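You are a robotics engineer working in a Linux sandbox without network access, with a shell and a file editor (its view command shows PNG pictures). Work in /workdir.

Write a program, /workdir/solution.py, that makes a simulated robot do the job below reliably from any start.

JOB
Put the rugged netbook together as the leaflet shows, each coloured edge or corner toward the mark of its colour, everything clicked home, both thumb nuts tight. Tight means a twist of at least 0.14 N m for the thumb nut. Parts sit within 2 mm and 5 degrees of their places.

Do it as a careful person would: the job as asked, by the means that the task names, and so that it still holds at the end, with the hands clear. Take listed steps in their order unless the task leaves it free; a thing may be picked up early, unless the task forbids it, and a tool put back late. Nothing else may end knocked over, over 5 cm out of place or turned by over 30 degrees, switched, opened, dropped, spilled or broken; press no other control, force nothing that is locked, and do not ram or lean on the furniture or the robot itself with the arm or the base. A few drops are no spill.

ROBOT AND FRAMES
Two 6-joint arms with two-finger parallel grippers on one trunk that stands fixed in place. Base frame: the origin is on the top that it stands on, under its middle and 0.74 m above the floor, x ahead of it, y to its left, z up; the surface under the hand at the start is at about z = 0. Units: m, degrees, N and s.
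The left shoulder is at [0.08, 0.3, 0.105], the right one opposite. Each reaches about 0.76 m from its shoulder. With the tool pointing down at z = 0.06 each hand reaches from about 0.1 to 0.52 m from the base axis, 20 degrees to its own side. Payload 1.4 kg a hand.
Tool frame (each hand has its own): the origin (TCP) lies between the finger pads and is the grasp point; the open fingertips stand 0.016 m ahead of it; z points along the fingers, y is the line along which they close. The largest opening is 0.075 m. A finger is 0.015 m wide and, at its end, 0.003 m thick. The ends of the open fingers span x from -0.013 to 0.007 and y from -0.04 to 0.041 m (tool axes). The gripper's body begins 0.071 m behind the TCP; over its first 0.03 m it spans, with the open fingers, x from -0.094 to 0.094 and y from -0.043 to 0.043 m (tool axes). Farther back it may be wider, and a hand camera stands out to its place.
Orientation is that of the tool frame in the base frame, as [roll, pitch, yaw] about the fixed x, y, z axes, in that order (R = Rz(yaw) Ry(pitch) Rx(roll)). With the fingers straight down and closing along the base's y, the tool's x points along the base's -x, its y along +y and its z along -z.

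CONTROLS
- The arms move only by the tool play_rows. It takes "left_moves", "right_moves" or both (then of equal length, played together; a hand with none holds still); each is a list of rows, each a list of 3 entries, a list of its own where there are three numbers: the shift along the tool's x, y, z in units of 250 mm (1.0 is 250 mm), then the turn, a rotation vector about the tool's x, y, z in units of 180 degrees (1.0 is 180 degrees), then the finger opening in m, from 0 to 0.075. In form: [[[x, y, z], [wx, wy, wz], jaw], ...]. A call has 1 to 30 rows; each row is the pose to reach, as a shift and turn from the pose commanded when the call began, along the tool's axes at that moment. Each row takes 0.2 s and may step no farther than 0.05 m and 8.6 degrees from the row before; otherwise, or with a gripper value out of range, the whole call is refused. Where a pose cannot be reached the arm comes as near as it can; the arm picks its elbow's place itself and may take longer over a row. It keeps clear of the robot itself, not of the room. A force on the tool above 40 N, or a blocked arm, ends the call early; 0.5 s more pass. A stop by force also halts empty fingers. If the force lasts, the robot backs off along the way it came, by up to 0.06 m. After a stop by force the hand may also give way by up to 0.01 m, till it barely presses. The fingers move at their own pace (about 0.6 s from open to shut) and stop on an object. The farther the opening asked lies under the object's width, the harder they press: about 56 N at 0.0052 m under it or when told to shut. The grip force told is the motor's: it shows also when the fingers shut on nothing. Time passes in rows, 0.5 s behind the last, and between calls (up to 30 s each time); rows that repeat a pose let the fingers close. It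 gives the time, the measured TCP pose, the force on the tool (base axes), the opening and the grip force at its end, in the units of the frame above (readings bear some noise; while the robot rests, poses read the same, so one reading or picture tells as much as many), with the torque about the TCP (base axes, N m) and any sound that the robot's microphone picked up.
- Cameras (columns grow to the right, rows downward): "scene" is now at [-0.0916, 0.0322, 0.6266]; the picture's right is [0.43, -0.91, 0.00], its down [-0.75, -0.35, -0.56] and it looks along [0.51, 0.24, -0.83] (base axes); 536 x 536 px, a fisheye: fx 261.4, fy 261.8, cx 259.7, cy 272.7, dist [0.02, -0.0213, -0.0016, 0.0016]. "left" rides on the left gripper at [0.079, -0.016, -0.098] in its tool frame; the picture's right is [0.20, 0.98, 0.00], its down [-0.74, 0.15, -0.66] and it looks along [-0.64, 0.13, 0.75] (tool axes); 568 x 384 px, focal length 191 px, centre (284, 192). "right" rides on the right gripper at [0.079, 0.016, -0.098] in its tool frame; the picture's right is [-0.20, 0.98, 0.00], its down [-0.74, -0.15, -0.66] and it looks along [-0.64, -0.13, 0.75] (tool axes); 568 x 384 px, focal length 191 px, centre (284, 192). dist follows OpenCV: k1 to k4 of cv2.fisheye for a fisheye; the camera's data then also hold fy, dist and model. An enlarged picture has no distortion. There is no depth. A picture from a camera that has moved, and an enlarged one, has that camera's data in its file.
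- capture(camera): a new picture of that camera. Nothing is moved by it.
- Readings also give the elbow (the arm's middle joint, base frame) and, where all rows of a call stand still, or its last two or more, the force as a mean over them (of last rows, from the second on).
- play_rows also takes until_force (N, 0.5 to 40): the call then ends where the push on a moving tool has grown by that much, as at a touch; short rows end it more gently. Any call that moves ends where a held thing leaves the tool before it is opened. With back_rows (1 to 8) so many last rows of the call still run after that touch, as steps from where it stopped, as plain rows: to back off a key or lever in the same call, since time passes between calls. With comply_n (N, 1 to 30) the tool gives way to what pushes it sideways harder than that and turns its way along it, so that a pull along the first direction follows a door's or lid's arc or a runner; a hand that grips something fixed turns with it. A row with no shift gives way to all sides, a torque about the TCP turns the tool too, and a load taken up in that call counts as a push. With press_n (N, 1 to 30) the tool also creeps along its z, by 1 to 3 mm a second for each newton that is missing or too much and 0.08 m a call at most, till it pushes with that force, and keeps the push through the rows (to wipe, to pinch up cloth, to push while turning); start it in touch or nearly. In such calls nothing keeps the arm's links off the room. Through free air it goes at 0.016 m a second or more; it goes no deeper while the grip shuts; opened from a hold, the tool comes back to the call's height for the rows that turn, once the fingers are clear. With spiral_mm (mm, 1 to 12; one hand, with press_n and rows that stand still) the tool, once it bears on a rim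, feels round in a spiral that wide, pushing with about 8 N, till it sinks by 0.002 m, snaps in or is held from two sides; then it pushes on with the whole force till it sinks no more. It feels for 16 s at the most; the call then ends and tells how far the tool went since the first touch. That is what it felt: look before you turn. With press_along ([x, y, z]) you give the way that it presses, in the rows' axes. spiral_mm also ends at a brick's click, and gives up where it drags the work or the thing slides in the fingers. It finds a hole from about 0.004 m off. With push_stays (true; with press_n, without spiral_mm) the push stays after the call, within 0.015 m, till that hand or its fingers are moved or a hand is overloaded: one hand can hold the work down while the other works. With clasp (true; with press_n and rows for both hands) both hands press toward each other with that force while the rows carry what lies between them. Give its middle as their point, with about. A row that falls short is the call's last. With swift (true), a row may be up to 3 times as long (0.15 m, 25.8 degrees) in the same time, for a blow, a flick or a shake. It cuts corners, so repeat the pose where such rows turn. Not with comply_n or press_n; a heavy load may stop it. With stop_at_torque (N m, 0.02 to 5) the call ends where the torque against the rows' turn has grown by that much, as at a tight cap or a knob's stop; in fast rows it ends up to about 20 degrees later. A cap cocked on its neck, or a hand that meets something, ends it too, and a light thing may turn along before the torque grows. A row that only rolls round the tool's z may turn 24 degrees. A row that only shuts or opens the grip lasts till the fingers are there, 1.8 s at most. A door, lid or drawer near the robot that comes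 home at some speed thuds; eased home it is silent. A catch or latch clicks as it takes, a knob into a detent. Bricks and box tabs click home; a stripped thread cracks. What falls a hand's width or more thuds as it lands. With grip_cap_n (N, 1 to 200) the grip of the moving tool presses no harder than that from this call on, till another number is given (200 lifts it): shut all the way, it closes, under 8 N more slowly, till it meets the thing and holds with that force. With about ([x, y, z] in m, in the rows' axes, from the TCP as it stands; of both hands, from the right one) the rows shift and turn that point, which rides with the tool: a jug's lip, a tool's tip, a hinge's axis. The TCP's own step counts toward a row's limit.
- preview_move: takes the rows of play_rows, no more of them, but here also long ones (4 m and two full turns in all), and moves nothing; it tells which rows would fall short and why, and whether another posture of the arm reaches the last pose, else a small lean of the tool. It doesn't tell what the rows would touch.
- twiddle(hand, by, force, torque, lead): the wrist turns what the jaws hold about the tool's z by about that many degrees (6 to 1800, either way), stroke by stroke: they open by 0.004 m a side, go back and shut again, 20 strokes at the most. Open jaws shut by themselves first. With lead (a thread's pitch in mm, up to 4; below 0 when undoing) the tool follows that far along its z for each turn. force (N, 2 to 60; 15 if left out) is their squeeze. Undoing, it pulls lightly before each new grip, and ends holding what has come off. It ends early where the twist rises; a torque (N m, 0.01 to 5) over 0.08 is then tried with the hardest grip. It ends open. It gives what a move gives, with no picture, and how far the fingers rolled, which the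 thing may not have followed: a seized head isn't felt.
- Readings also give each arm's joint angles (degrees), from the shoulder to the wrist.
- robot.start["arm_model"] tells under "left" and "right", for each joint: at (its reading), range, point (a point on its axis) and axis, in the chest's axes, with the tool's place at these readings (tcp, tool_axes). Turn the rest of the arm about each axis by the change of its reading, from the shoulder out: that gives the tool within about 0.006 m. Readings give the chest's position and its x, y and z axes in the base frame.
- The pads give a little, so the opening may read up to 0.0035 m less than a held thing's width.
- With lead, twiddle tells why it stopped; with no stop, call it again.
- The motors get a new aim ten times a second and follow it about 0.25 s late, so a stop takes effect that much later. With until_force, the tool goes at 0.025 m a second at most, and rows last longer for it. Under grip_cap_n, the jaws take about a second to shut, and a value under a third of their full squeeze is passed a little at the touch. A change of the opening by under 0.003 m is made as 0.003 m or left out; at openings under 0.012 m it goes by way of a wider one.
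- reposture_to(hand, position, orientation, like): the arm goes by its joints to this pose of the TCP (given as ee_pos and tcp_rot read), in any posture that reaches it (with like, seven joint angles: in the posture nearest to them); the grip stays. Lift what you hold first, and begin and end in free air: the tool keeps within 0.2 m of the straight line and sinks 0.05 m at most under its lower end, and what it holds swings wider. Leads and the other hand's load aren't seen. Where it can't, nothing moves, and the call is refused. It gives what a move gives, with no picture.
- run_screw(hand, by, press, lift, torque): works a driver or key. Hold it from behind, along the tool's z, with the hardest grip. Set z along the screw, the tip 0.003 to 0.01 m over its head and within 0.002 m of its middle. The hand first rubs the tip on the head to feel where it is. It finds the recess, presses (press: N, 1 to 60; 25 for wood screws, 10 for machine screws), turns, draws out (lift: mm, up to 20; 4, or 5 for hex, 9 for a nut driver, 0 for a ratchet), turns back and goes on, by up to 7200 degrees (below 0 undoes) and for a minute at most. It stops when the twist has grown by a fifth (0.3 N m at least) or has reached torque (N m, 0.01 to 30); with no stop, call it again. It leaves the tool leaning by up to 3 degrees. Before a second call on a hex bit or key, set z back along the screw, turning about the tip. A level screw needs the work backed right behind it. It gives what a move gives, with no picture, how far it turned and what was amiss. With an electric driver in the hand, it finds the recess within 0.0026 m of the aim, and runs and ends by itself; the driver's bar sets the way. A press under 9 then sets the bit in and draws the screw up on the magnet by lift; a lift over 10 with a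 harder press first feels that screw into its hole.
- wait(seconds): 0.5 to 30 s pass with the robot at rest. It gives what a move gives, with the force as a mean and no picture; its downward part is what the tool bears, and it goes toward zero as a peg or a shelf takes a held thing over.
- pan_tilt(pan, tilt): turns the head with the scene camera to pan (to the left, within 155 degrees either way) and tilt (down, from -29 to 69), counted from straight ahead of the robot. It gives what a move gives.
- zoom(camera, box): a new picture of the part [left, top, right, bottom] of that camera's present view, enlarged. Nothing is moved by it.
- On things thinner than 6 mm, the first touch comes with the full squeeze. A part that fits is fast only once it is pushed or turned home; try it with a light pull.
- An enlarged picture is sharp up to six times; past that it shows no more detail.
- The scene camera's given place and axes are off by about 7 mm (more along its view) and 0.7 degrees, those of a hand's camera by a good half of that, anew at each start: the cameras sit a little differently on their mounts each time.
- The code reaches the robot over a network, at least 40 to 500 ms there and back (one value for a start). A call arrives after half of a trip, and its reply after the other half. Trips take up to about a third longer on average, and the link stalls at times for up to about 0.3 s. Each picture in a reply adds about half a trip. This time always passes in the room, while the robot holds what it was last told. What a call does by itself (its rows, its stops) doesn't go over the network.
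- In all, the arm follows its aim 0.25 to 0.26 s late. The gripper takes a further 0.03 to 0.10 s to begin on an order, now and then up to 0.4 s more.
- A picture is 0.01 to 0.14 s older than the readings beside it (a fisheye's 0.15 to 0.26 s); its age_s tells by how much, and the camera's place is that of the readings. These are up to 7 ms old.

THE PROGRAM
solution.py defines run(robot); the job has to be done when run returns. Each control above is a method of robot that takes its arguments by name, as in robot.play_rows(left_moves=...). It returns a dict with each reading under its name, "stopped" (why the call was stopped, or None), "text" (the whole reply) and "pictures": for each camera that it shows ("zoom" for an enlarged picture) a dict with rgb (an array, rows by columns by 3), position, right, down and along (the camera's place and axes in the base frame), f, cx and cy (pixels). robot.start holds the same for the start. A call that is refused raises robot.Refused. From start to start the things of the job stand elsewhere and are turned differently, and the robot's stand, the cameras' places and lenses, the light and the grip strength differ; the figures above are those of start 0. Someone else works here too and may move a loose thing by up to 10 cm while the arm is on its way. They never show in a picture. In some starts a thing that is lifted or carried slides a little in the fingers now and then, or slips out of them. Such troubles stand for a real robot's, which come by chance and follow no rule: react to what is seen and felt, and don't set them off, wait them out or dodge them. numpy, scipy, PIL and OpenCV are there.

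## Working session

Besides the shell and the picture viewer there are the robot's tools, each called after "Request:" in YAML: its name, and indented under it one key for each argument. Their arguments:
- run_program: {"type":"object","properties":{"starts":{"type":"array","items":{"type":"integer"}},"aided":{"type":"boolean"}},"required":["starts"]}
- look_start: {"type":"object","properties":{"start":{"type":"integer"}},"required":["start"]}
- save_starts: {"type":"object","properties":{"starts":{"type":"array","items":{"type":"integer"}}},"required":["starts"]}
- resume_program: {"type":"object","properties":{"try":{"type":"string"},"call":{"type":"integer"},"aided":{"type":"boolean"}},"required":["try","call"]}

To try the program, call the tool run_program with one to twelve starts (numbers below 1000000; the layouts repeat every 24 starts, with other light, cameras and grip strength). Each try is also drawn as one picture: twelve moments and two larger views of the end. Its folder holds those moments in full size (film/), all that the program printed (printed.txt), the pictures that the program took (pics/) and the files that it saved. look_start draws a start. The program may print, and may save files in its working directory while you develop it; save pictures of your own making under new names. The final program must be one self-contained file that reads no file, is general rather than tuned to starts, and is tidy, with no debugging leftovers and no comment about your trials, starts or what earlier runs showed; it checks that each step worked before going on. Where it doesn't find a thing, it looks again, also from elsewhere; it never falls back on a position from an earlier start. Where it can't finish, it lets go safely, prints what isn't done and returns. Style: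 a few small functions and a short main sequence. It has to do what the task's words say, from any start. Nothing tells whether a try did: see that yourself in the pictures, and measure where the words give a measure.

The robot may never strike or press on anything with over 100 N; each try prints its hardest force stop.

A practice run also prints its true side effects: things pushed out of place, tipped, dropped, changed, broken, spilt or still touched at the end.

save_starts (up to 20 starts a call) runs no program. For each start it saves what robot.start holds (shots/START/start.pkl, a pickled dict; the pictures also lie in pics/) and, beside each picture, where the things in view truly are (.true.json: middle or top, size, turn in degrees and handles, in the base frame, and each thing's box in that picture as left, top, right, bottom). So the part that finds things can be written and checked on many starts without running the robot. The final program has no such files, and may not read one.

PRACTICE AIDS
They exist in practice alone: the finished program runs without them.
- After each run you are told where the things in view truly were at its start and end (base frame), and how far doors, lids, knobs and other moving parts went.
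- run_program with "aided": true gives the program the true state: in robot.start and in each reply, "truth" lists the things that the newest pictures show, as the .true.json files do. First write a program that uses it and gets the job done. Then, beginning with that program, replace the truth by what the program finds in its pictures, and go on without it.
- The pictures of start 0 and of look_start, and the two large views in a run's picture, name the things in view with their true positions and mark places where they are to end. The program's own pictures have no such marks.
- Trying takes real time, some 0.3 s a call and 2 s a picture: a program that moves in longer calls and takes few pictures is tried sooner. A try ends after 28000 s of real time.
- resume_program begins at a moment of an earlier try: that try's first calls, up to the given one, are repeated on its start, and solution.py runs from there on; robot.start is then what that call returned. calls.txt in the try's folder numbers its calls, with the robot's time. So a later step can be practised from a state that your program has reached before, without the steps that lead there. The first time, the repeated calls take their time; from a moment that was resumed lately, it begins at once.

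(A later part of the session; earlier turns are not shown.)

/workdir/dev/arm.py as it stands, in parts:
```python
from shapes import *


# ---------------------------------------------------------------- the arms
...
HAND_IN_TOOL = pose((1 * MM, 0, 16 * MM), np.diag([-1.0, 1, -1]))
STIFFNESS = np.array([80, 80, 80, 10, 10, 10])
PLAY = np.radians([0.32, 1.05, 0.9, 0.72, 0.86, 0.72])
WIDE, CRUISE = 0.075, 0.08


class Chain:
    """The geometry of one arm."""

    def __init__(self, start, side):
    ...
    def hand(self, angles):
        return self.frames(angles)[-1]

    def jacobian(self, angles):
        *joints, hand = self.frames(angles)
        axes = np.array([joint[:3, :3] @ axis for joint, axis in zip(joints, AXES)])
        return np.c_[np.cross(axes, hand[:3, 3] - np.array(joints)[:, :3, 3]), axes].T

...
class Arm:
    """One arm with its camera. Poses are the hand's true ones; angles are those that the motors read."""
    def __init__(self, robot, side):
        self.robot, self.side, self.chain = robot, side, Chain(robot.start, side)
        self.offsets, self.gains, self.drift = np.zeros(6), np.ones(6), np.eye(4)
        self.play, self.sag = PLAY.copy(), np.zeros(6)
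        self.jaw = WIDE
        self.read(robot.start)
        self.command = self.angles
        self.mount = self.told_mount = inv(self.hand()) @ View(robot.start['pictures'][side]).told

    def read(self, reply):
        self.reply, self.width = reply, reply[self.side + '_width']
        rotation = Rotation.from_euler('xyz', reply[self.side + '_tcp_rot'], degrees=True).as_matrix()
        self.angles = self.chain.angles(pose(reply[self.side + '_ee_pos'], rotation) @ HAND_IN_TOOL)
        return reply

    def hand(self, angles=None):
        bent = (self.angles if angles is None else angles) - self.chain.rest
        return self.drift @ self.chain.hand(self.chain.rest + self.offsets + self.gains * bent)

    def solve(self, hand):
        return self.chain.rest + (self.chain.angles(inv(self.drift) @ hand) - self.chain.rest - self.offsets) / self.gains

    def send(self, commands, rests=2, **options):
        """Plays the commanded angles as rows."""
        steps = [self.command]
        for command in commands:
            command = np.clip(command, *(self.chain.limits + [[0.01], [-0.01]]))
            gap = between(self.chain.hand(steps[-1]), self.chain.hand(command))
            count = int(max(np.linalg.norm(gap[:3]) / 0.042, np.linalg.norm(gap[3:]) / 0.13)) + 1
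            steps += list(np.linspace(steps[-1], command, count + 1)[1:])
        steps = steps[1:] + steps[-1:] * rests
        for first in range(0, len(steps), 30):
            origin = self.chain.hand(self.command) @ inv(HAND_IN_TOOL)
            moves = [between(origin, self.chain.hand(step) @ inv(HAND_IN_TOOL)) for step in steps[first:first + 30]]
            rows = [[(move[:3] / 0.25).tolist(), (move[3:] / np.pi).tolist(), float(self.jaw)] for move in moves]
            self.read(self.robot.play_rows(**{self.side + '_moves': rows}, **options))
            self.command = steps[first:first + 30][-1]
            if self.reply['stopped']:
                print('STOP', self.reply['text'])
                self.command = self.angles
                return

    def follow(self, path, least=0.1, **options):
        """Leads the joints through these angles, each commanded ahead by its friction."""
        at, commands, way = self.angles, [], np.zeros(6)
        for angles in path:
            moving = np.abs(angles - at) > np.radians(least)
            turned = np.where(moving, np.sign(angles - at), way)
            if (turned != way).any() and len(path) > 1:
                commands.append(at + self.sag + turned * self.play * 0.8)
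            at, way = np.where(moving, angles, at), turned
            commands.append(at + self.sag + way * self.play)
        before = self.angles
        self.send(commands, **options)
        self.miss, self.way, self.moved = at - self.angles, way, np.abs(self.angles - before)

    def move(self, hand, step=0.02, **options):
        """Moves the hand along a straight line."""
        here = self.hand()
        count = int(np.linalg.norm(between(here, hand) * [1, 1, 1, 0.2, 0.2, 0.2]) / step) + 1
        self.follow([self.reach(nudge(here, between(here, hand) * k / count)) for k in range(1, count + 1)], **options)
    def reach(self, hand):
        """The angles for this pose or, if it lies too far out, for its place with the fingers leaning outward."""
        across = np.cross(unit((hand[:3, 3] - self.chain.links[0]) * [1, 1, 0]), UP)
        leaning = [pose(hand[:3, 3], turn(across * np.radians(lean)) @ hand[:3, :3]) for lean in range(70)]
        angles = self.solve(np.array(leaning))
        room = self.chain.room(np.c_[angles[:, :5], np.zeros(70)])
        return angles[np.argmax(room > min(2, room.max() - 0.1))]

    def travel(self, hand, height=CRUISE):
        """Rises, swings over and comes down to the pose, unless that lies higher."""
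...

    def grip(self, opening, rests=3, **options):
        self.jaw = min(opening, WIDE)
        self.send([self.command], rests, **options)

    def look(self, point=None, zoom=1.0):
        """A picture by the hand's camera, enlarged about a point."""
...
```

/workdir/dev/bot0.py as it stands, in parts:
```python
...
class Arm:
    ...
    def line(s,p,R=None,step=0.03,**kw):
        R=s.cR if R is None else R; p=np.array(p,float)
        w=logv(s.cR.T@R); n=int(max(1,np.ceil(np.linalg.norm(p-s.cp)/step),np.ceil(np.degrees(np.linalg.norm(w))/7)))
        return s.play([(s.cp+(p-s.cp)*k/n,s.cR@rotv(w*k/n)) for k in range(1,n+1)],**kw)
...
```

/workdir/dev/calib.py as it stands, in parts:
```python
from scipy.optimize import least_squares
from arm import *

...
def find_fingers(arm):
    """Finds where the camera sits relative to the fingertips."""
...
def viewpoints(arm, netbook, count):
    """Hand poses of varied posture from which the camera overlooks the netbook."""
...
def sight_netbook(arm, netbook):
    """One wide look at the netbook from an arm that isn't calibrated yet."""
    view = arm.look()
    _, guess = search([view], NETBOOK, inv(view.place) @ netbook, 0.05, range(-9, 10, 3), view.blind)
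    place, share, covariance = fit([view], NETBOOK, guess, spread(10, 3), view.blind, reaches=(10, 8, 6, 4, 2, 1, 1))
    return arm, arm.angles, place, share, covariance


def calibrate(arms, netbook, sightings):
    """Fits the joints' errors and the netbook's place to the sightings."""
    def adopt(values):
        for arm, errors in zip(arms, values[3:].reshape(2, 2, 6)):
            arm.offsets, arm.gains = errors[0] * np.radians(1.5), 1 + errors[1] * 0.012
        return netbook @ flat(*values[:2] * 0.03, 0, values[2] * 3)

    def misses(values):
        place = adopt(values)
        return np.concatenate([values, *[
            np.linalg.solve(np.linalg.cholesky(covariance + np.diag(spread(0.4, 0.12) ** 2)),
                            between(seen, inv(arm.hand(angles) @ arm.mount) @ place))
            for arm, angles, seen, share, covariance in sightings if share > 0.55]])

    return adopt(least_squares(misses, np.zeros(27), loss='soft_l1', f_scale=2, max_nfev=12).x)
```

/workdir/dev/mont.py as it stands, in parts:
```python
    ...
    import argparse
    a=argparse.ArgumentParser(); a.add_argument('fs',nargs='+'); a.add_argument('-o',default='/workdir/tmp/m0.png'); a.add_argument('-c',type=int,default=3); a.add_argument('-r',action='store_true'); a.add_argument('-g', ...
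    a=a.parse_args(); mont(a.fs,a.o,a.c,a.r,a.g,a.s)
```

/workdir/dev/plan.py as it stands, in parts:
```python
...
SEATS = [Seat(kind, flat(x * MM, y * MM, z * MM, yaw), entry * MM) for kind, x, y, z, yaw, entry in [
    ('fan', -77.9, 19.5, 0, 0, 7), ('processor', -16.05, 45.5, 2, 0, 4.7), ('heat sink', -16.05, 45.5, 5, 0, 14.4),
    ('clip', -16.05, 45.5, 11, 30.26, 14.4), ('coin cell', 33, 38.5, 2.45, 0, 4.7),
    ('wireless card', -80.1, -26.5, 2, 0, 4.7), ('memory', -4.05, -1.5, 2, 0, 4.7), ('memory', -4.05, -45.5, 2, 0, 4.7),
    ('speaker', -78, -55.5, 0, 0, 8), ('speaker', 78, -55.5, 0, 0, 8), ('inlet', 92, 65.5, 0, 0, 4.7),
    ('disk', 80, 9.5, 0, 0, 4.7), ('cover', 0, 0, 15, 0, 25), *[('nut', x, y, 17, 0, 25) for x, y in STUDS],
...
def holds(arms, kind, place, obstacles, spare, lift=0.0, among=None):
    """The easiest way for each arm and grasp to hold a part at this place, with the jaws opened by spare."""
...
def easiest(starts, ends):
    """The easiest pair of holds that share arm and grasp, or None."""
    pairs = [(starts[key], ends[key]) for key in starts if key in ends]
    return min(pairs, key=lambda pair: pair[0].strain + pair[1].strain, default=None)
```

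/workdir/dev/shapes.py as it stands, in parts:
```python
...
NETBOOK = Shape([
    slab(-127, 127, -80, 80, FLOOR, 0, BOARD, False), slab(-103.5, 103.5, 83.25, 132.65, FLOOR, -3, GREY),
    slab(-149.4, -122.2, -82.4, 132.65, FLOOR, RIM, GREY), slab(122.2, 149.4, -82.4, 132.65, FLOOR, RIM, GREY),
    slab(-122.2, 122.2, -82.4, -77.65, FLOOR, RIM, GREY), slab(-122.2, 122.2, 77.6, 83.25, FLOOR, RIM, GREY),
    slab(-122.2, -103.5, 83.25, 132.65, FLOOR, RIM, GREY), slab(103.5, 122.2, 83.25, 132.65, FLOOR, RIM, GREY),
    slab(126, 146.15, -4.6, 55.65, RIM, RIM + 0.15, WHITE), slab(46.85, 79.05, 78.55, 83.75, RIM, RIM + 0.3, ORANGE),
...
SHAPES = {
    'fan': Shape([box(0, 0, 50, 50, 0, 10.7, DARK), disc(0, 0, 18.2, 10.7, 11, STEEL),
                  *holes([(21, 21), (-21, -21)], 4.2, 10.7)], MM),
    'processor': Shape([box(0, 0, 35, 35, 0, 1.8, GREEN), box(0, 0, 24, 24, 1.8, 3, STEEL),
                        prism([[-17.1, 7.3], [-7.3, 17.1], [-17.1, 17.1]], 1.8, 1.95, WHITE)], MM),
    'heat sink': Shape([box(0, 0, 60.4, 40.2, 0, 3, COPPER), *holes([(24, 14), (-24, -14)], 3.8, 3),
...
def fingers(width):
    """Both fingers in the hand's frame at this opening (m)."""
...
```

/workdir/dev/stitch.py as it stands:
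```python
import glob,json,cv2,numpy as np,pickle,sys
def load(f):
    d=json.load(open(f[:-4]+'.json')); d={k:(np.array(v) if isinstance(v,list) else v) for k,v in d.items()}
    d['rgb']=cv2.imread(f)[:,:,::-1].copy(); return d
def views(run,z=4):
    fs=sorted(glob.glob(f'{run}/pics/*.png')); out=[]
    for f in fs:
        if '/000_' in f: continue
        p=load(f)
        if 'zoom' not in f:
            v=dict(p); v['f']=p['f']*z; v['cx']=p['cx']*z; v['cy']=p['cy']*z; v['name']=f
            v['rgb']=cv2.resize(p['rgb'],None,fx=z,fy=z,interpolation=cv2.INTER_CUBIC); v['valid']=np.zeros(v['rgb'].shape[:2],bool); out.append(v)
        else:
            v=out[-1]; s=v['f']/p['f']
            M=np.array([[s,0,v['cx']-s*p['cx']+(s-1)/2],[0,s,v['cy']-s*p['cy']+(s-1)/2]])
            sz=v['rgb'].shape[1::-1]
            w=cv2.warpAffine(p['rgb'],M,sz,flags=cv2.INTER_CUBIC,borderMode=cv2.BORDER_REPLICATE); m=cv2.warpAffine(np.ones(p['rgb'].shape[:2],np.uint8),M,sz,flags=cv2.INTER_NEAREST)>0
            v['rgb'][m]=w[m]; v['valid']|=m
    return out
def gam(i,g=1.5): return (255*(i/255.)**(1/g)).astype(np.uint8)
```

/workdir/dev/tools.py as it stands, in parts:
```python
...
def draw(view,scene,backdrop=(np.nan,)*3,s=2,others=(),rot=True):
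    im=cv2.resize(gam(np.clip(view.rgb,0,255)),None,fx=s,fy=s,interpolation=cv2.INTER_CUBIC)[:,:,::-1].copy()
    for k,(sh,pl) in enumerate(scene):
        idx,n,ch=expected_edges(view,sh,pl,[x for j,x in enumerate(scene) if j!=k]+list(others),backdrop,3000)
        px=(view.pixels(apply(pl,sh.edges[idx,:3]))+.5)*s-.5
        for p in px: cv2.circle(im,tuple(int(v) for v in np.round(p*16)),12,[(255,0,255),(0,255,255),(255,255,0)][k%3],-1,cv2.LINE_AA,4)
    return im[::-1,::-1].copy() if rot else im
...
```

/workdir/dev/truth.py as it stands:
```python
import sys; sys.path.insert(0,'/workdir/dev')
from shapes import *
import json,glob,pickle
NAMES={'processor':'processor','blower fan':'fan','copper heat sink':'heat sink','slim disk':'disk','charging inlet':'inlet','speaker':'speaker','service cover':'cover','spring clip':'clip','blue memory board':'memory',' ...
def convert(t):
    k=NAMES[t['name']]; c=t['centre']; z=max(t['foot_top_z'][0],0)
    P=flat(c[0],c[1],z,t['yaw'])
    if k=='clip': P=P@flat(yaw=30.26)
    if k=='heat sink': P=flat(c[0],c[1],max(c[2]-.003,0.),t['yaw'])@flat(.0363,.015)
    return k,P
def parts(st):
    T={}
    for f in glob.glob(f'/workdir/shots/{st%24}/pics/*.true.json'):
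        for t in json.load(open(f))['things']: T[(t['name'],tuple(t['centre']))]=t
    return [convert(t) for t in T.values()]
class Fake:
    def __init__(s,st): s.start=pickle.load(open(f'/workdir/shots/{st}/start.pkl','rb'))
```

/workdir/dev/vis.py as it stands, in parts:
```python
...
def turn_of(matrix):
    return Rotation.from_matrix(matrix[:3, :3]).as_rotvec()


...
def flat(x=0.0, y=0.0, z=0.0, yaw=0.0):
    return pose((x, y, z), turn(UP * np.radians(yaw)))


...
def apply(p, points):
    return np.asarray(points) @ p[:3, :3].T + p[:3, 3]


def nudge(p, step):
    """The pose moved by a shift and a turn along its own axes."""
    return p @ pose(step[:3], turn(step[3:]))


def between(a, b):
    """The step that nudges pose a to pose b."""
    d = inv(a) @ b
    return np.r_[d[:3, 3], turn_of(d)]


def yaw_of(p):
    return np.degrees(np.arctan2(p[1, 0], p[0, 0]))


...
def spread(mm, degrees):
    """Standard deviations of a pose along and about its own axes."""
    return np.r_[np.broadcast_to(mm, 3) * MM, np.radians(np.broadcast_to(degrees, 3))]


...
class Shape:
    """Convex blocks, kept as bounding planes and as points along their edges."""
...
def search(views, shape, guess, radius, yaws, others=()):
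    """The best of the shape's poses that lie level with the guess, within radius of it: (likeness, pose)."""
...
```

```bash
cd /workdir; sed -i 's/^GRIPPER = .*/GRIPPER = Shape([box(0, 0, 200, 98, 80, 135, GREY), box(-80, 0, 50, 80, 90, 145, GREY)], 12 * MM)\nBENCH = Shape([box(400, 0, 2000, 2000, -50, -4, BLUE, False)])/' dev/plan.py
cat > dev/t_plan.py <<'EOF'
from truth import *
from plan import *
import time
nets=pickle.load(open('/workdir/tmp/nets.pkl','rb'))
for st in map(int,sys.argv[1:]):
    arms=[Arm(Fake(st),s) for s in('left','right')]; N=nets[st]; loose=parts(st); fixed=[(BENCH,np.eye(4)),(NETBOOK,N)]; line=[]; t=time.time()
    for seat in SEATS:
        ends=holds(arms,seat.kind,N@seat.place,fixed,3*MM,lift=2*MM)
        c=[i for i,(k,P) in enumerate(loose) if k==seat.kind]
        tag=seat.kind[:4]
        if c:
            k,P=loose.pop(c[0]); starts=holds(arms,k,P,fixed+[(SHAPES[a],b) for a,b in loose],8*MM)
            pr=easiest(starts,ends); lean=lambda h:round(np.degrees(np.arccos(h.hand[2,2])))
            if pr: line.append(f'{tag}:{pr[0].arm.side[0]}{lean(pr[1])}')
            else: line.append(f'{tag}:**{"".join(sorted({a[0] for a,_ in starts}))}>{"".join(sorted({a[0] for a,_ in ends}))}')
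        elif not ends: line.append(tag+':NOEND')
        fixed.append((SHAPES[seat.kind],N@seat.place))
    print(st,' '.join(line),'%.0fs'%(time.time()-t))
EOF
(python dev/t_plan.py 0 1 2 3 4 5 6 7 8 9 > tmp/a.txt &  python dev/t_plan.py 10 11 12 13 14 15 16 17 18 19 > tmp/b.txt; wait); cat tmp/a.txt tmp/b.txt
```

```text
/workdir/dev/t_plan.py:13: RuntimeWarning: invalid value encountered in arccos
  pr=easiest(starts,ends); lean=lambda h:round(np.degrees(np.arccos(h.hand[2,2])))
Traceback (most recent call last):
  File "/workdir/dev/t_plan.py", line 14, in <module>
    if pr: line.append(f'{tag}:{pr[0].arm.side[0]}{lean(pr[1])}')
                                                   ~~~~^^^^^^^
  File "/workdir/dev/t_plan.py", line 13, in <lambda>
    pr=easiest(starts,ends); lean=lambda h:round(np.degrees(np.arccos(h.hand[2,2])))
                                           ~~~~~^^^^^^^^^^^^^^^^^^^^^^^^^^^^^^^^^^^^
ValueError: cannot convert float NaN to integer
/workdir/dev/t_plan.py:13: RuntimeWarning: invalid value encountered in arccos
  pr=easiest(starts,ends); lean=lambda h:round(np.degrees(np.arccos(h.hand[2,2])))
Traceback (most recent call last):
  File "/workdir/dev/t_plan.py", line 14, in <module>
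    if pr: line.append(f'{tag}:{pr[0].arm.side[0]}{lean(pr[1])}')
                                                   ~~~~^^^^^^^
  File "/workdir/dev/t_plan.py", line 13, in <lambda>
    pr=easiest(starts,ends); lean=lambda h:round(np.degrees(np.arccos(h.hand[2,2])))
                                           ~~~~~^^^^^^^^^^^^^^^^^^^^^^^^^^^^^^^^^^^^
ValueError: cannot convert float NaN to integer
```

```bash
cd /workdir; sed -i 's/np.arccos(h.hand\[2,2\])/np.arccos(min(1,h.hand[2,2]))/' dev/t_plan.py; export OMP_NUM_THREADS=1
(python dev/t_plan.py 0 1 2 3 4 5 6 7 8 9 > tmp/a.txt &  python dev/t_plan.py 10 11 12 13 14 15 16 17 18 19 > tmp/b.txt; wait); cat tmp/a.txt tmp/b.txt
```

```text
0 fan:l5 proc:l0 heat:r20 clip:r15 coin:r0 wire:l5 memo:l0 memo:r10 spea:l0 spea:l0 inle:l20 disk:l0 cove:l10 batt:**l> foot:l0 foot:l35 12s
1 fan:l0 proc:l0 heat:r30 clip:l15 coin:l0 wire:l0 memo:l0 memo:l15 spea:l25 spea:l5 inle:**l>lr disk:l0 cove:l0 nut:r10 nut:r5 batt:**l> 12s
2 fan:l30 proc:l0 heat:**r>lr clip:l20 coin:l0 wire:l0 memo:l0 memo:l5 spea:l0 spea:r5 inle:l5 disk:**l>lr cove:l0 nut:r15 nut:l0 batt:**l> 12s
3 fan:l0 proc:l0 heat:r25 clip:r15 coin:r5 wire:l5 memo:l5 memo:r15 spea:l20 spea:r30 inle:l5 disk:l0 cove:l0 nut:r10 nut:r5 batt:**l> 11s
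4 fan:l40 proc:l15 heat:**r>lr clip:r0 coin:r0 wire:r15 memo:r5 memo:r0 spea:r5 spea:r0 inle:**l>lr disk:l5 cove:l0 nut:r5 nut:r0 batt:**l> 11s
5 fan:l0 proc:l0 heat:l0 clip:r20 coin:r10 wire:l20 memo:l5 memo:r15 spea:l25 spea:r40 inle:r15 disk:l0 cove:l0 nut:l5 nut:l0 batt:**l> 12s
6 fan:l5 proc:r25 heat:r0 clip:r5 wire:r0 memo:r0 memo:r0 spea:r5 spea:r0 inle:r5 disk:r5 cove:l0 nut:r25 nut:r0 batt:**l> foot:l0 9s
7 fan:l0 proc:l0 heat:r30 clip:l15 coin:l0 wire:l0 memo:l0 memo:l5 spea:l10 spea:r5 inle:**l>lr disk:l0 cove:l0 nut:r15 nut:r5 batt:**l> 10s
8 fan:l0 proc:l0 heat:l10 clip:r20 coin:r5 wire:l5 memo:l5 memo:r15 spea:l5 spea:l10 disk:l0 cove:l5 nut:r15 nut:r0 batt:**l> foot:l0 13s
9 fan:l5 proc:l0 heat:**r>lr clip:l20 coin:l5 wire:l0 memo:l0 memo:l15 spea:l0 spea:r5 inle:l5 disk:l0 cove:l0 nut:l0 nut:l0 batt:**l> 13s
10 fan:l5 proc:l0 heat:r25 clip:r15 coin:r5 wire:l5 memo:l5 memo:r15 spea:r30 spea:r25 inle:l5 disk:**>lr cove:l0 nut:r10 nut:r0 batt:**l> 11s
11 fan:l5 proc:l0 heat:**r>lr clip:r15 coin:r5 wire:l5 memo:l5 memo:r15 spea:l10 spea:r0 inle:**r>lr disk:l0 cove:l0 nut:r10 nut:r0 batt:**l> 11s
12 fan:l0 proc:l0 heat:**r>lr clip:l20 coin:l0 wire:l0 memo:l0 memo:l10 spea:r35 spea:l0 inle:r5 disk:l25 cove:l0 nut:l0 nut:r5 batt:**l> 13s
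13 fan:l0 proc:l0 heat:l10 clip:l20 coin:l0 wire:l0 memo:l0 memo:l10 spea:r30 spea:l0 inle:r10 disk:l0 cove:l0 nut:r10 nut:r5 batt:**l> 12s
14 fan:l0 proc:l0 heat:**>lr clip:r15 coin:r5 wire:l10 memo:l5 memo:r15 spea:r30 spea:r5 inle:l5 disk:l0 cove:l0 nut:r10 nut:r0 batt:**l> 11s
15 fan:l0 proc:l15 heat:**r>lr clip:r0 coin:r0 wire:r10 memo:r5 memo:r0 spea:r20 spea:r0 inle:r15 disk:**lr>lr cove:**l>lr nut:r0 batt:**l> foot:l10 9s
16 fan:l0 proc:l0 heat:r25 clip:r15 coin:r5 wire:l10 memo:l5 memo:r15 spea:l5 spea:r30 inle:r30 disk:l0 cove:l5 nut:l0 nut:r5 batt:**l> 11s
17 fan:l0 proc:l0 heat:r30 clip:l20 coin:l0 wire:l0 memo:l0 memo:l10 spea:l0 spea:r5 inle:l5 disk:l0 cove:l0 nut:r10 nut:l0 batt:**l> 11s
18 proc:l0 heat:r25 clip:r15 coin:r5 wire:l5 memo:l5 memo:r15 spea:l20 spea:l0 disk:l0 cove:l0 nut:r10 nut:r0 batt:**l> foot:l5 foot:l0 13s
19 fan:l10 proc:l0 heat:r30 clip:l20 coin:l0 wire:l0 memo:l0 memo:l10 spea:r30 spea:r10 inle:r5 disk:l0 cove:l0 nut:r10 nut:l0 batt:**l> 12s
```

```bash
cd /workdir; python - <<'EOF'
s=open('dev/arm.py').read()
s=s.replace('''WIDE, CRUISE = 0.075, 0.08
''','''WIDE, CRUISE = 0.075, 0.08


class Mishap(Exception):
    """A step didn't work."""
''')
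s=s.replace('''        self.play, self.sag = PLAY.copy(), np.zeros(6)
        self.jaw = WIDE
''','''        self.play, self.sag = PLAY.copy(), np.zeros(6)
        self.jaw, self.heard = WIDE, ''
''')
s=s.replace('''        self.reply, self.width = reply, reply[self.side + '_width']
''','''        self.reply, self.width = reply, reply[self.side + '_width']
        self.heard += str(reply.get('sound', ''))
        log('reply', reply)
''')
s=s.replace('''                print('STOP', self.reply['text'])
                self.command = self.angles
                return
''','''                reason = self.reply['stopped']
                self.resume(0.01)
                raise Mishap(f'the {self.side} arm was stopped: {reason}')

    def resume(self, rise):
        """Rises a little to a known command, after a call that the robot ended or led by itself."""
        self.command = self.reach(flat(z=rise) @ self.hand())
        tool = self.chain.hand(self.command) @ inv(HAND_IN_TOOL)
        turned = Rotation.from_matrix(tool[:3, :3]).as_euler('xyz', degrees=True)
        self.read(self.robot.reposture_to(hand=self.side, position=tool[:3, 3].tolist(), orientation=turned.tolist()))
''')
s=s.replace('''        before = self.angles
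        self.send(commands, **options)
        self.miss, self.way, self.moved = at - self.angles, way, np.abs(self.angles - before)
''','''        before = self.angles
        self.send(commands, rests, **options)
        log('move', self.side, np.degrees(at - before), np.degrees(at - self.angles), np.degrees(self.play), np.degrees(self.sag))
        if rests >= 3:
            miss = np.clip(at - self.angles, -0.02, 0.02) * (np.abs(at - before) > 0.008)
            self.play = np.clip(self.play + 0.1 * way * miss, PLAY / 4, 2.5 * PLAY)
            self.sag += 0.15 * miss
''')
s=s.replace("def follow(self, path, least=0.1, **options):\n        \"\"\"Leads the joints through these angles, each commanded ahead by its friction.\"\"\"","def follow(self, path, rests=3, least=0.1, **options):\n        \"\"\"Leads the joints through these angles, each commanded ahead by its friction, and learns from the miss.\"\"\"")
s=s.replace('''    def grip(self''','''    def swung(self, angles, height):
        """The angles with the shoulder alone turned so far that the hand is at this height."""
        angles = angles.copy()
        for _ in range(3):
            angles[1] += (height - self.hand(angles)[2, 3]) / self.chain.jacobian(angles)[2, 1]
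        return angles

    def lower(self, height, rests=3):
        """Brings the hand to this height by the shoulder alone, which leaves the other joints held by their friction."""
        count = int(abs(height - self.hand()[2, 3]) / 0.005) + 1
        self.follow(np.linspace(self.angles, self.swung(self.angles, height), count + 1)[1:], rests)

    def press(self, force):
        """Loads the joints so that the hand, which rests on something, presses straight down; then lets up."""
        resting = self.angles
        load = self.chain.jacobian(resting)[2] * -force / STIFFNESS
        base = resting + self.sag + self.play * [0, 1, 0, 0, 0, 0]
        self.send([base + share * load for share in np.linspace(0, 1, int(force / 6) + 2)[1:]], rests=3)
        log('pressed', force, self.reply.get(self.side + '_mean force'), np.degrees(self.angles - resting))
        self.send([base + load / 2, base], rests=1)

    def grip(self''')
s=s.replace('from shapes import *\n','from shapes import *\nfrom devlog import log, show\n')
open('dev/arm.py','w').write(s)
EOF
cat > dev/devlog.py <<'EOF'
import numpy as np, os, cv2
np.set_printoptions(precision=2,suppress=True,linewidth=250)
S=dict(f=None,t=0.,n=0,on=False)
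def log(tag,*a):
    if not S['on']: return
    if S['f'] is None: S['f']=open('log.txt','w')
    if tag=='reply':
        r=a[0]; S['t']=r.get('t',S['t'])
        odd={k:v for k,v in r.items() if not k.startswith(('left_','right_','chest','head')) and k not in('t','text','pictures','truth','arm_model') and v}
        if odd: print('%.1f'%S['t'],'REPLY',odd,file=S['f'],flush=True)
        return
    print('%.1f'%S['t'],tag,*[('%.2f'%x if isinstance(x,(float,np.floating)) else x) for x in a],file=S['f'],flush=True)
def show(tag,view,scene):
    if not S['on']: return
    from tools import draw
    S['n']+=1; os.makedirs('ov',exist_ok=True)
    cv2.imwrite('ov/%03d_%s.jpg'%(S['n'],tag.replace(' ','_')),draw(view,scene,s=1,others=getattr(view,'blind',()),rot=hasattr(view,'blind') and bool(view.blind)),[cv2.IMWRITE_JPEG_QUALITY,88])
    log('pic',S['n'],tag)
EOF
python - <<'EOF'
s=open('/workdir/dev/calib.py').read()
s=s.replace('''    _, guess = search([view], NETBOOK, inv(view.place) @ netbook, 0.05, range(-9, 10, 3), view.blind)
    place, share, covariance = fit([view], NETBOOK, guess, spread(10, 3), view.blind, reaches=(10, 8, 6, 4, 2, 1, 1))
''','''    for drop in (0, 0.012, -0.012):
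        _, guess = search([view], NETBOOK, inv(view.place) @ netbook @ flat(z=drop), 0.05, range(-9, 10, 3), view.blind)
        place, share, covariance = fit([view], NETBOOK, guess, spread(10, 3), view.blind, reaches=(10, 8, 6, 4, 2, 1, 1))
        if share > 0.75:
            break
''').replace('if share > 0.55','if share > 0.7').replace('max_nfev=12','max_nfev=25').replace('from arm import *','from plan import *')
open('/workdir/dev/calib.py','w').write(s)
EOF
cat > /workdir/dev/work.py <<'EOF'
from calib import *


# ---------------------------------------------------------------- the state of the job

class Part:
    def __init__(self, kind, place):
        self.kind, self.shape, self.place = kind, SHAPES[kind], place


class Job:
    """The arms, the netbook with what is in it so far, and the parts that are still loose."""

    def __init__(self, robot):
        self.robot, self.arms = robot, [Arm(robot, side) for side in ('left', 'right')]
        self.netbook, self.built, self.loose, self.furniture = None, NETBOOK, [], [(BENCH, np.eye(4))]

    def obstacles(self, but=None):
        return [*self.furniture, (self.built, self.netbook), *[(p.shape, p.place) for p in self.loose if p is not but]]

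    def add(self, seat):
        blocks = [(apply(seat.place, lower), apply(seat.place, upper), *rest) for lower, upper, *rest in SHAPES[seat.kind].blocks]
        self.built = Shape(self.built.blocks + blocks, 2 * MM)


def park(arm):
    side = np.sign(arm.chain.links[0, 1])
    place = flat(*arm.chain.links[0, :2], 0.1, 70 * side) @ flat(0.17)
    if np.linalg.norm(between(arm.hand(), place)[:3]) > 0.03:
        arm.travel(place)


# ---------------------------------------------------------------- looking closely

def zoom_for(shape, most=3.0):
    return np.clip(0.075 / np.abs(shape.corners[:, :2]).max(), 1, most)


def locate(arm, part, radius=0.0):
    """Finds the part by the hand's camera, within radius of where it is thought to lie."""
    view = arm.look(part.place[:3, 3], min(zoom_for(part.shape), 0.07 / (radius + MM)))
    guess, round_part = inv(view.place) @ part.place, KINDS[part.kind].turns > 2
    if radius:
        yaws = [0] if round_part else range(-12, 13, 4) if radius < 0.05 else range(0, 360, 6)
        likeness, guess = search([view], part.shape, guess, radius, yaws, view.blind)
        log('search', part.kind, radius, float(likeness))
        if likeness < 0.6:
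            show('nofind', view, [(part.shape, guess)])
            return False
    doubt = spread((5, 5, 2), (3, 3, 4) if part.kind == 'heat sink' else (0.7, 0.7, 0.01 if round_part else 4))
    place, share, _ = fit([view], part.shape, guess, doubt, view.blind, reaches=(3, 2, 1, 0.6))
    log('locate', part.kind, share, between(part.place, view.place @ place) * [1e3, 1e3, 1e3, 57.3, 57.3, 57.3], (view.place @ place)[:3, 3] * 1e3)
    show('locate', view, [(part.shape, place)])
    if share > 0.45:
        part.place = view.place @ place
    return share > 0.45


def register(job, arm, view, others=(), doubt=4):
    """Corrects the arm's idea of where its hand is by what the view shows of the netbook."""
    guess = inv(view.place) @ job.netbook
    place, share, _ = fit([view], job.built, guess, spread(doubt, doubt / 8), [*view.blind, *others],
                          reaches=(doubt + 1, doubt / 2 + 1, 1.5, 1))
    log('register', share, between(guess, place) * [1e3, 1e3, 1e3, 57.3, 57.3, 57.3])
    if share < 0.5:
        show('noreg', view, [(job.built, place)])
        raise Mishap("the netbook isn't seen where it stood")
    arm.drift = job.netbook @ inv(view.place @ place) @ arm.drift
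    view.place = arm.hand() @ arm.mount


def regauge(job, arm, view, kind, grasp, doubt):
    """The grasp as the view shows it, since the part may have slid between the fingers."""
    guess = inv(grasp @ arm.mount)
    behind = [(job.built, inv(view.place) @ job.netbook)]
    round_part = KINDS[kind].turns > 2
    place, share, _ = fit([view], SHAPES[kind], guess, spread(doubt, (doubt, doubt, 0.01 if round_part else doubt)), view.blind + behind,
                          reaches=(2 * doubt, doubt, 1, 0.6))
    log('regauge', share, between(guess, place) * [1e3, 1e3, 1e3, 57.3, 57.3, 57.3])
    show('held', view, [(SHAPES[kind], place), *behind])
    if share < 0.35:
        raise Mishap(f"the {kind} isn't seen between the fingers")
    return inv(arm.mount @ place)


# ---------------------------------------------------------------- moving parts

def align(arm, aim, rise, tolerance, lever):
    """Looks and corrects until the shoulder alone would lower the hand to the pose that aim() gives."""
    for attempt in range(12):
        goal = aim()
        landing = arm.swung(arm.angles, goal[2, 3])
        miss = np.r_[goal[:3, 3] - arm.hand(landing)[:3, 3], turn_of(goal @ inv(arm.hand(landing)))]
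        error = np.linalg.norm(miss[:2]) + abs(miss[5]) * lever * MM
        above, tilt = arm.hand()[2, 3] - goal[2, 3], np.degrees(np.linalg.norm(miss[3:5]))
        log('align', attempt, miss * [1e3, 1e3, 1e3, 57.3, 57.3, 57.3], 'above', above * 1e3)
        if error > 5 * MM or tilt > 1.6 or not 0.3 * rise < above < 2 * rise:
            arm.follow([arm.swung(arm.reach(goal), goal[2, 3] + rise)])
        elif error > tolerance * (1 + attempt / 6):
            steps = np.linalg.solve(arm.chain.jacobian(landing)[np.ix_([2, 0, 1, 5], [1, 3, 4, 5])], miss[[2, 0, 1, 5]])
            arm.follow([arm.angles + np.r_[0, 0, 0, steps[1:]]])
        else:
            return goal
    raise Mishap(f"the {arm.side} hand doesn't settle")


def pick(job, part, hold):
    """Takes the part and lifts it; returns the grasp as it came about."""
    arm, top = hold.arm, part.shape.corners[:, 2].max()
    arm.jaw, arm.drift = min(hold.width + 0.024, WIDE), np.eye(4)
    part.place = hold.hand @ inv(hold.grasp)
    arm.travel(arm.hand(arm.swung(arm.reach(hold.hand), hold.hand[2, 3] + 0.035)))
    if not locate(arm, part, 0.025):
        raise Mishap(f"the {part.kind} isn't where it lay")

    def aim():
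        if aim.looks and not locate(arm, part):
            raise Mishap(f"the {part.kind} is no longer seen")
        aim.looks += 1
        return part.place @ hold.grasp
    aim.looks = 0
    arm.jaw = min(hold.width + 0.01, WIDE)
    goal = align(arm, aim, top - hold.grasp[2, 3] + 0.007, 1.5 * MM, hold.width / MM / 2)
    arm.lower(goal[2, 3] + 0.5 * MM)
    for _ in range(3):
        if arm.hand()[2, 3] > goal[2, 3] + MM:
            arm.lower(goal[2, 3])
    grasp = inv(part.place) @ arm.hand()
    log('down', between(hold.grasp, grasp) * [1e3, 1e3, 1e3, 57.3, 57.3, 57.3])
    arm.grip(0.0, rests=2)
    log('gripped', arm.width * 1e3, hold.width * 1e3, arm.reply[arm.side + '_grip_force'])
    if not -4.5 * MM < arm.width - hold.width < 1.5 * MM:
        raise Mishap(f"the fingers didn't close on the {part.kind} as they should")
    arm.lower(goal[2, 3] + 0.02, rests=0)
    slip = between(hold.grasp, grasp)
    return nudge(hold.grasp, slip * [1, 0, 1, 0, 1, 0])


def insert(job, seat, hold, grasp):
    """Carries the held part to its seat and sets it in."""
    arm, lever = hold.arm, KINDS[seat.kind].lever
    place = hold.hand @ inv(hold.grasp)
    entry = flat(z=job.netbook[2, 3] + seat.entry - place[2, 3]) @ place
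    arm.travel(arm.hand(arm.swung(arm.reach(entry @ grasp), (entry @ grasp)[2, 3] + 0.018)))
    state = dict(grasp=grasp, doubt=2)

    def aim():
        view = arm.look(arm.hand()[:3, 3] - 0.01 * UP, min(1.6, zoom_for(SHAPES[seat.kind])))
        register(job, arm, view, [(SHAPES[seat.kind], inv(state['grasp'] @ arm.mount))], 2 * state['doubt'])
        state.update(grasp=regauge(job, arm, view, seat.kind, state['grasp'], state['doubt']), doubt=1)
        return entry @ state['grasp']

    align(arm, aim, 0.007, 0.7 * MM, lever)
    arm.heard = ''
    arm.lower((place @ state['grasp'])[2, 3] - 3 * MM, rests=2)
    aim(); log('SEATED', between(place, arm.hand() @ inv(state['grasp'])) * [1e3, 1e3, 1e3, 57.3, 57.3, 57.3])
    return place, state, aim
EOF
cat > /workdir/dev/exp3.py <<'EOF'
import sys; sys.path.insert(0,'/workdir/dev')
from work import *
import devlog,os,pickle,truth,traceback
U=[1e3,1e3,1e3,57.3,57.3,57.3]
def setup(robot,count=5):
    devlog.S['on']=True
    st=int(os.getcwd().split('start')[-1]); job=Job(robot); N=pickle.load(open('/workdir/tmp/nets.pkl','rb'))[st%24]
    for A in job.arms: log('fingers',find_fingers(A),A.mount[:3,3]*1e3)
    S=[]
    for A,B in zip(job.arms,job.arms[::-1]):
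        park(B)
        for H in viewpoints(A,N,count):
            A.travel(H); S.append(sight_netbook(A,N)); log('sight',S[-1][3])
    job.netbook=N=calibrate(job.arms,N,S); log('N',N[:3,3]*1e3,yaw_of(N))
    for A in job.arms: log('cal',np.degrees(A.offsets),(A.gains-1)*100)
    for A,a,seen,sh,cov in S: log('res',A.side,between(seen,inv(A.hand(a)@A.mount)@N)*U)
    job.loose=[Part(k,P) for k,P in truth.parts(st)]
    return job,st
def one(job,seat):
    cands=[p for p in job.loose if p.kind==seat.kind]
    ends=holds(job.arms,seat.kind,job.netbook@seat.place,job.obstacles(),3*MM,lift=(6 if seat.kind=='battery' else 2)*MM)
    for part in cands:
        pr=easiest(holds(job.arms,seat.kind,part.place,job.obstacles(part),8*MM),ends)
        if pr: break
    else: log('NO PLAN',seat.kind); return
    a,b=pr; A=a.arm; log('=====',seat.kind,A.side,a.width*1e3,np.degrees(turn_of(a.grasp)))
    for B in job.arms:
        if B is not A: park(B)
    g=pick(job,part,a); job.loose.remove(part)
    place,state,aim=insert(job,seat,b,g)
    for F in (8,16,24,31):
        A.press(F); t=A.reply['text']
        aim(); log('AFTER',F,between(place,A.hand()@inv(state['grasp']))*U,A.heard)
        if A.heard: break
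    open('text.txt','a').write(t+'\n')
    A.grip(min(a.width+3*MM,WIDE),rests=2); A.lower(A.hand()[2,3]+.02); job.add(seat)
def run(robot):
    job,st=setup(robot)
    for seat in SEATS[:4]:
        try: one(job,seat)
        except Mishap as e: log('MISHAP',e); break
    for A in job.arms: park(A)
EOF
cd /workdir; cp dev/exp3.py solution.py; python -c "import solution"
```

```text
(no output)
```

Request:
run_program:
  starts: [3]

```text
start 3: the program crashed; ended at 5 s after 6 calls; force stops 0; side effects: none; picture: runs/013_start3/film.png
truly, at the start (base frame, m): processor middle [0.216, -0.066, 0.014], turned 4.0 degrees; blower fan middle [0.477, 0.242, 0.006], turned -1.0 degrees; copper heat sink middle [0.491, -0.322, 0.003], turned 94.0 degrees; slim disk middle [0.093, 0.135, 0.005], turned -62.0 degrees; charging inlet middle [0.477, 0.138, 0.006], turned 176.0 degrees; speaker middle [0.472, -0.022, 0.006], turned -165.0 degrees; speaker middle [0.588, -0.085, 0.006], turned 114.0 degrees; service cover middle [0.203, 0.516, 0.006], turned 62.0 degrees; spring clip middle [0.242, -0.249, 0.014], turned -27.0 degrees; blue memory board middle [0.284, -0.081, 0.014], turned -86.0 degrees; blue memory board middle [0.29, -0.186, 0.014], turned -86.0 degrees; wireless card middle [0.22, -0.136, 0.014], turned -86.0 degrees; coin cell middle [0.224, -0.195, 0.014], turned -86.0 degrees; thumb nut middle [0.198, -0.329, 0.005], turned -55.0 degrees; thumb nut middle [0.567, -0.217, 0.005], turned 173.0 degrees; netbook battery middle [0.422, 0.427, 0.01], turned 110.0 degrees
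truly, at the end (base frame, m): processor middle [0.216, -0.066, 0.014], turned 4.0 degrees; blower fan middle [0.477, 0.242, 0.006], turned -1.0 degrees; copper heat sink middle [0.491, -0.322, 0.003], turned 94.0 degrees; slim disk middle [0.093, 0.135, 0.005], turned -62.0 degrees; charging inlet middle [0.477, 0.138, 0.006], turned 176.0 degrees; speaker middle [0.472, -0.022, 0.006], turned -165.0 degrees; speaker middle [0.588, -0.085, 0.006], turned 114.0 degrees; service cover middle [0.203, 0.516, 0.006], turned 62.0 degrees; spring clip middle [0.242, -0.249, 0.014], turned -27.0 degrees; blue memory board middle [0.284, -0.081, 0.014], turned -86.0 degrees; blue memory board middle [0.29, -0.186, 0.014], turned -86.0 degrees; wireless card middle [0.22, -0.136, 0.014], turned -86.0 degrees; coin cell middle [0.224, -0.195, 0.014], turned -86.0 degrees; thumb nut middle [0.198, -0.329, 0.005], turned -55.0 degrees; thumb nut middle [0.567, -0.217, 0.005], turned 173.0 degrees; netbook battery middle [0.422, 0.427, 0.01], turned 110.0 degrees
Traceback (most recent call last):
  File "solution.py", line 38, in run
    job,st=setup(robot)
           ~~~~~^^^^^^^
  File "solution.py", line 11, in setup
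    park(B)
    ~~~~^^^
  File "/workdir/dev/work.py", line 30, in park
    arm.travel(place)
    ~~~~~~~~~~^^^^^^^
  File "/workdir/dev/arm.py", line 166, in travel
    self.follow(path, rests=3 * int(hand[2, 3] >= height))
    ~~~~~~~~~~~^^^^^^^^^^^^^^^^^^^^^^^^^^^^^^^^^^^^^^^^^^^
  File "/workdir/dev/arm.py", line 133, in follow
    self.send(commands, rests, **options)
    ~~~~~~~~~^^^^^^^^^^^^^^^^^^^^^^^^^^^^
  File "/workdir/dev/arm.py", line 113, in send
    raise Mishap(f'the {self.side} arm was stopped: {reason}')
arm.Mishap: the right arm was stopped: stopped in row 12 (right hand): the arm was blocked (hand on something outside); the commanded pose is now the measured one
```

```bash
cd /workdir; cat runs/013_start3/log.txt; cat runs/013_start3/calls.txt; grep -n "def travel" -A18 dev/arm.py
```

```text
0.0 fingers 0.96 [-76.47 -14.81 108.81]
0.0 fingers 0.98 [-78.57  13.73 110.94]
4.2 REPLY {'stopped': 'stopped in row 12 (right hand): the arm was blocked (hand on something outside); the commanded pose is now the measured one', "right joints allow a turn about the tool's z of": [130.0, -120.0], 'stops so far': 1, 'stopped in row 12 (right hand)': 'the arm was blocked (hand on something outside); the commanded pose is now the measured one'}
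5.1 REPLY {'stops so far': 1}
1 0.1 s zoom
2 0.5 s zoom
3 0.7 s zoom
4 1.0 s zoom
5 4.2 s play_rows
6 5.1 s reposture_to
154:    def travel(self, hand, height=CRUISE):
155-        """Rises, swings over and comes down to the pose, unless that lies higher."""
156-        here = self.hand()
157-        ends = [pose([*end[:2, 3], max(end[2, 3], height)], end[:3, :3]) for end in (here, hand)]
158-        if here[2, 3] < height - 0.01:
159-            self.move(ends[0], rests=0)
160-        first, last = map(self.reach, ends)
161-        path = []
162-        for share in np.linspace(0, 1, int(np.abs((last - first) * [1.4, 1.4, 1.4, 1, 1, 1]).max() / 0.12) + 2)[1:]:
163-            passing = self.hand(first + share * (last - first))
164-            passing[2, 3] = ends[0][2, 3] + share * (ends[1][2, 3] - ends[0][2, 3])
165-            path.append(self.reach(passing))
166-        self.follow(path, rests=3 * int(hand[2, 3] >= height))
167-        if hand[2, 3] < height:
168-            self.move(hand)
169-
170-    def swung(self, angles, height):
171-        """The angles with the shoulder alone turned so far that the hand is at this height."""
172-        angles = angles.copy()
```

View /workdir/runs/013_start3/film.png

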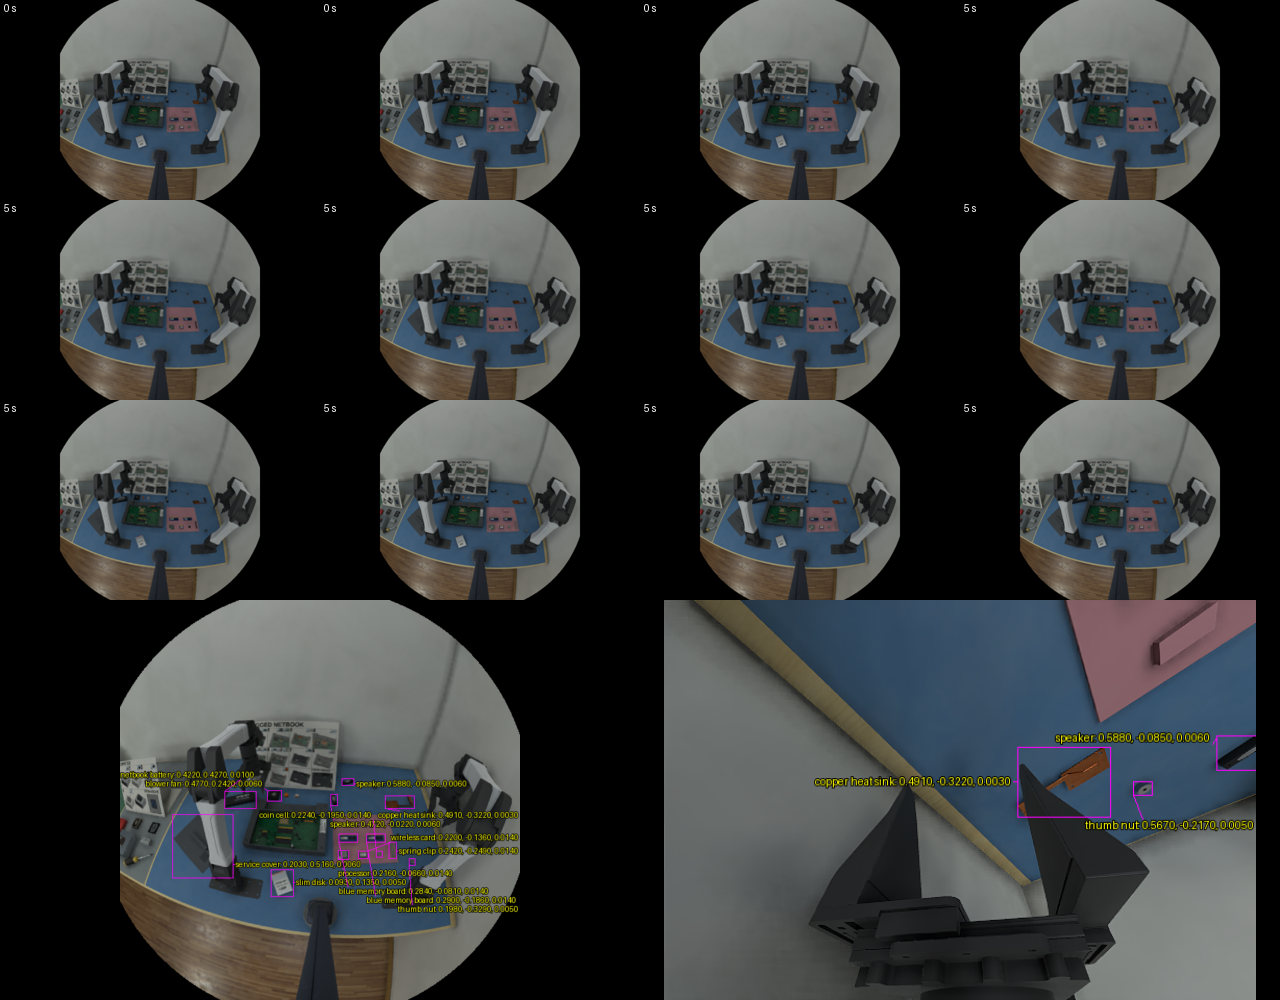

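```bash
cd /workdir; cat > dev/t_top.py <<'EOF'
from truth import *
from stitch import gam
ims=[]
for st in range(20):
    p=Fake(st).start['pictures']['scene']
    x,y=np.meshgrid(np.arange(.95,-.15,-.004),np.arange(.85,-.75,-.004),indexing='ij')
    P=np.stack([x,y,0*x],-1).reshape(-1,3)-p['position']; C=P@np.array([p['right'],p['down'],p['along']]).T
    K=np.array([[p['f'],0,p['cx']-.5],[0,p['fy'],p['cy']-.5],[0,0,1]])
    uv=cv2.fisheye.projectPoints(C[None],np.zeros(3),np.zeros(3),K,np.array(p['dist']))[0].reshape(*x.shape,2).astype(np.float32)
    im=gam(cv2.remap(p['rgb'],uv,None,cv2.INTER_LINEAR),1.3)[:,:,::-1].copy()
    for yy in (-.5,0,.5): cv2.line(im,(int((.85-yy)/.004),0),(int((.85-yy)/.004),400),(0,255,255),1)
    for xx in (0,.5): cv2.line(im,(0,int((.95-xx)/.004)),(400,int((.95-xx)/.004)),(0,255,255),1)
    cv2.putText(im,str(st),(3,20),0,.7,(0,0,255),2); ims.append(im)
cv2.imwrite('/workdir/tmp/m0.png',np.vstack([np.hstack(ims[i:i+4]) for i in range(0,20,4)]))
EOF
python dev/t_top.py
```

```text
(no output)
```

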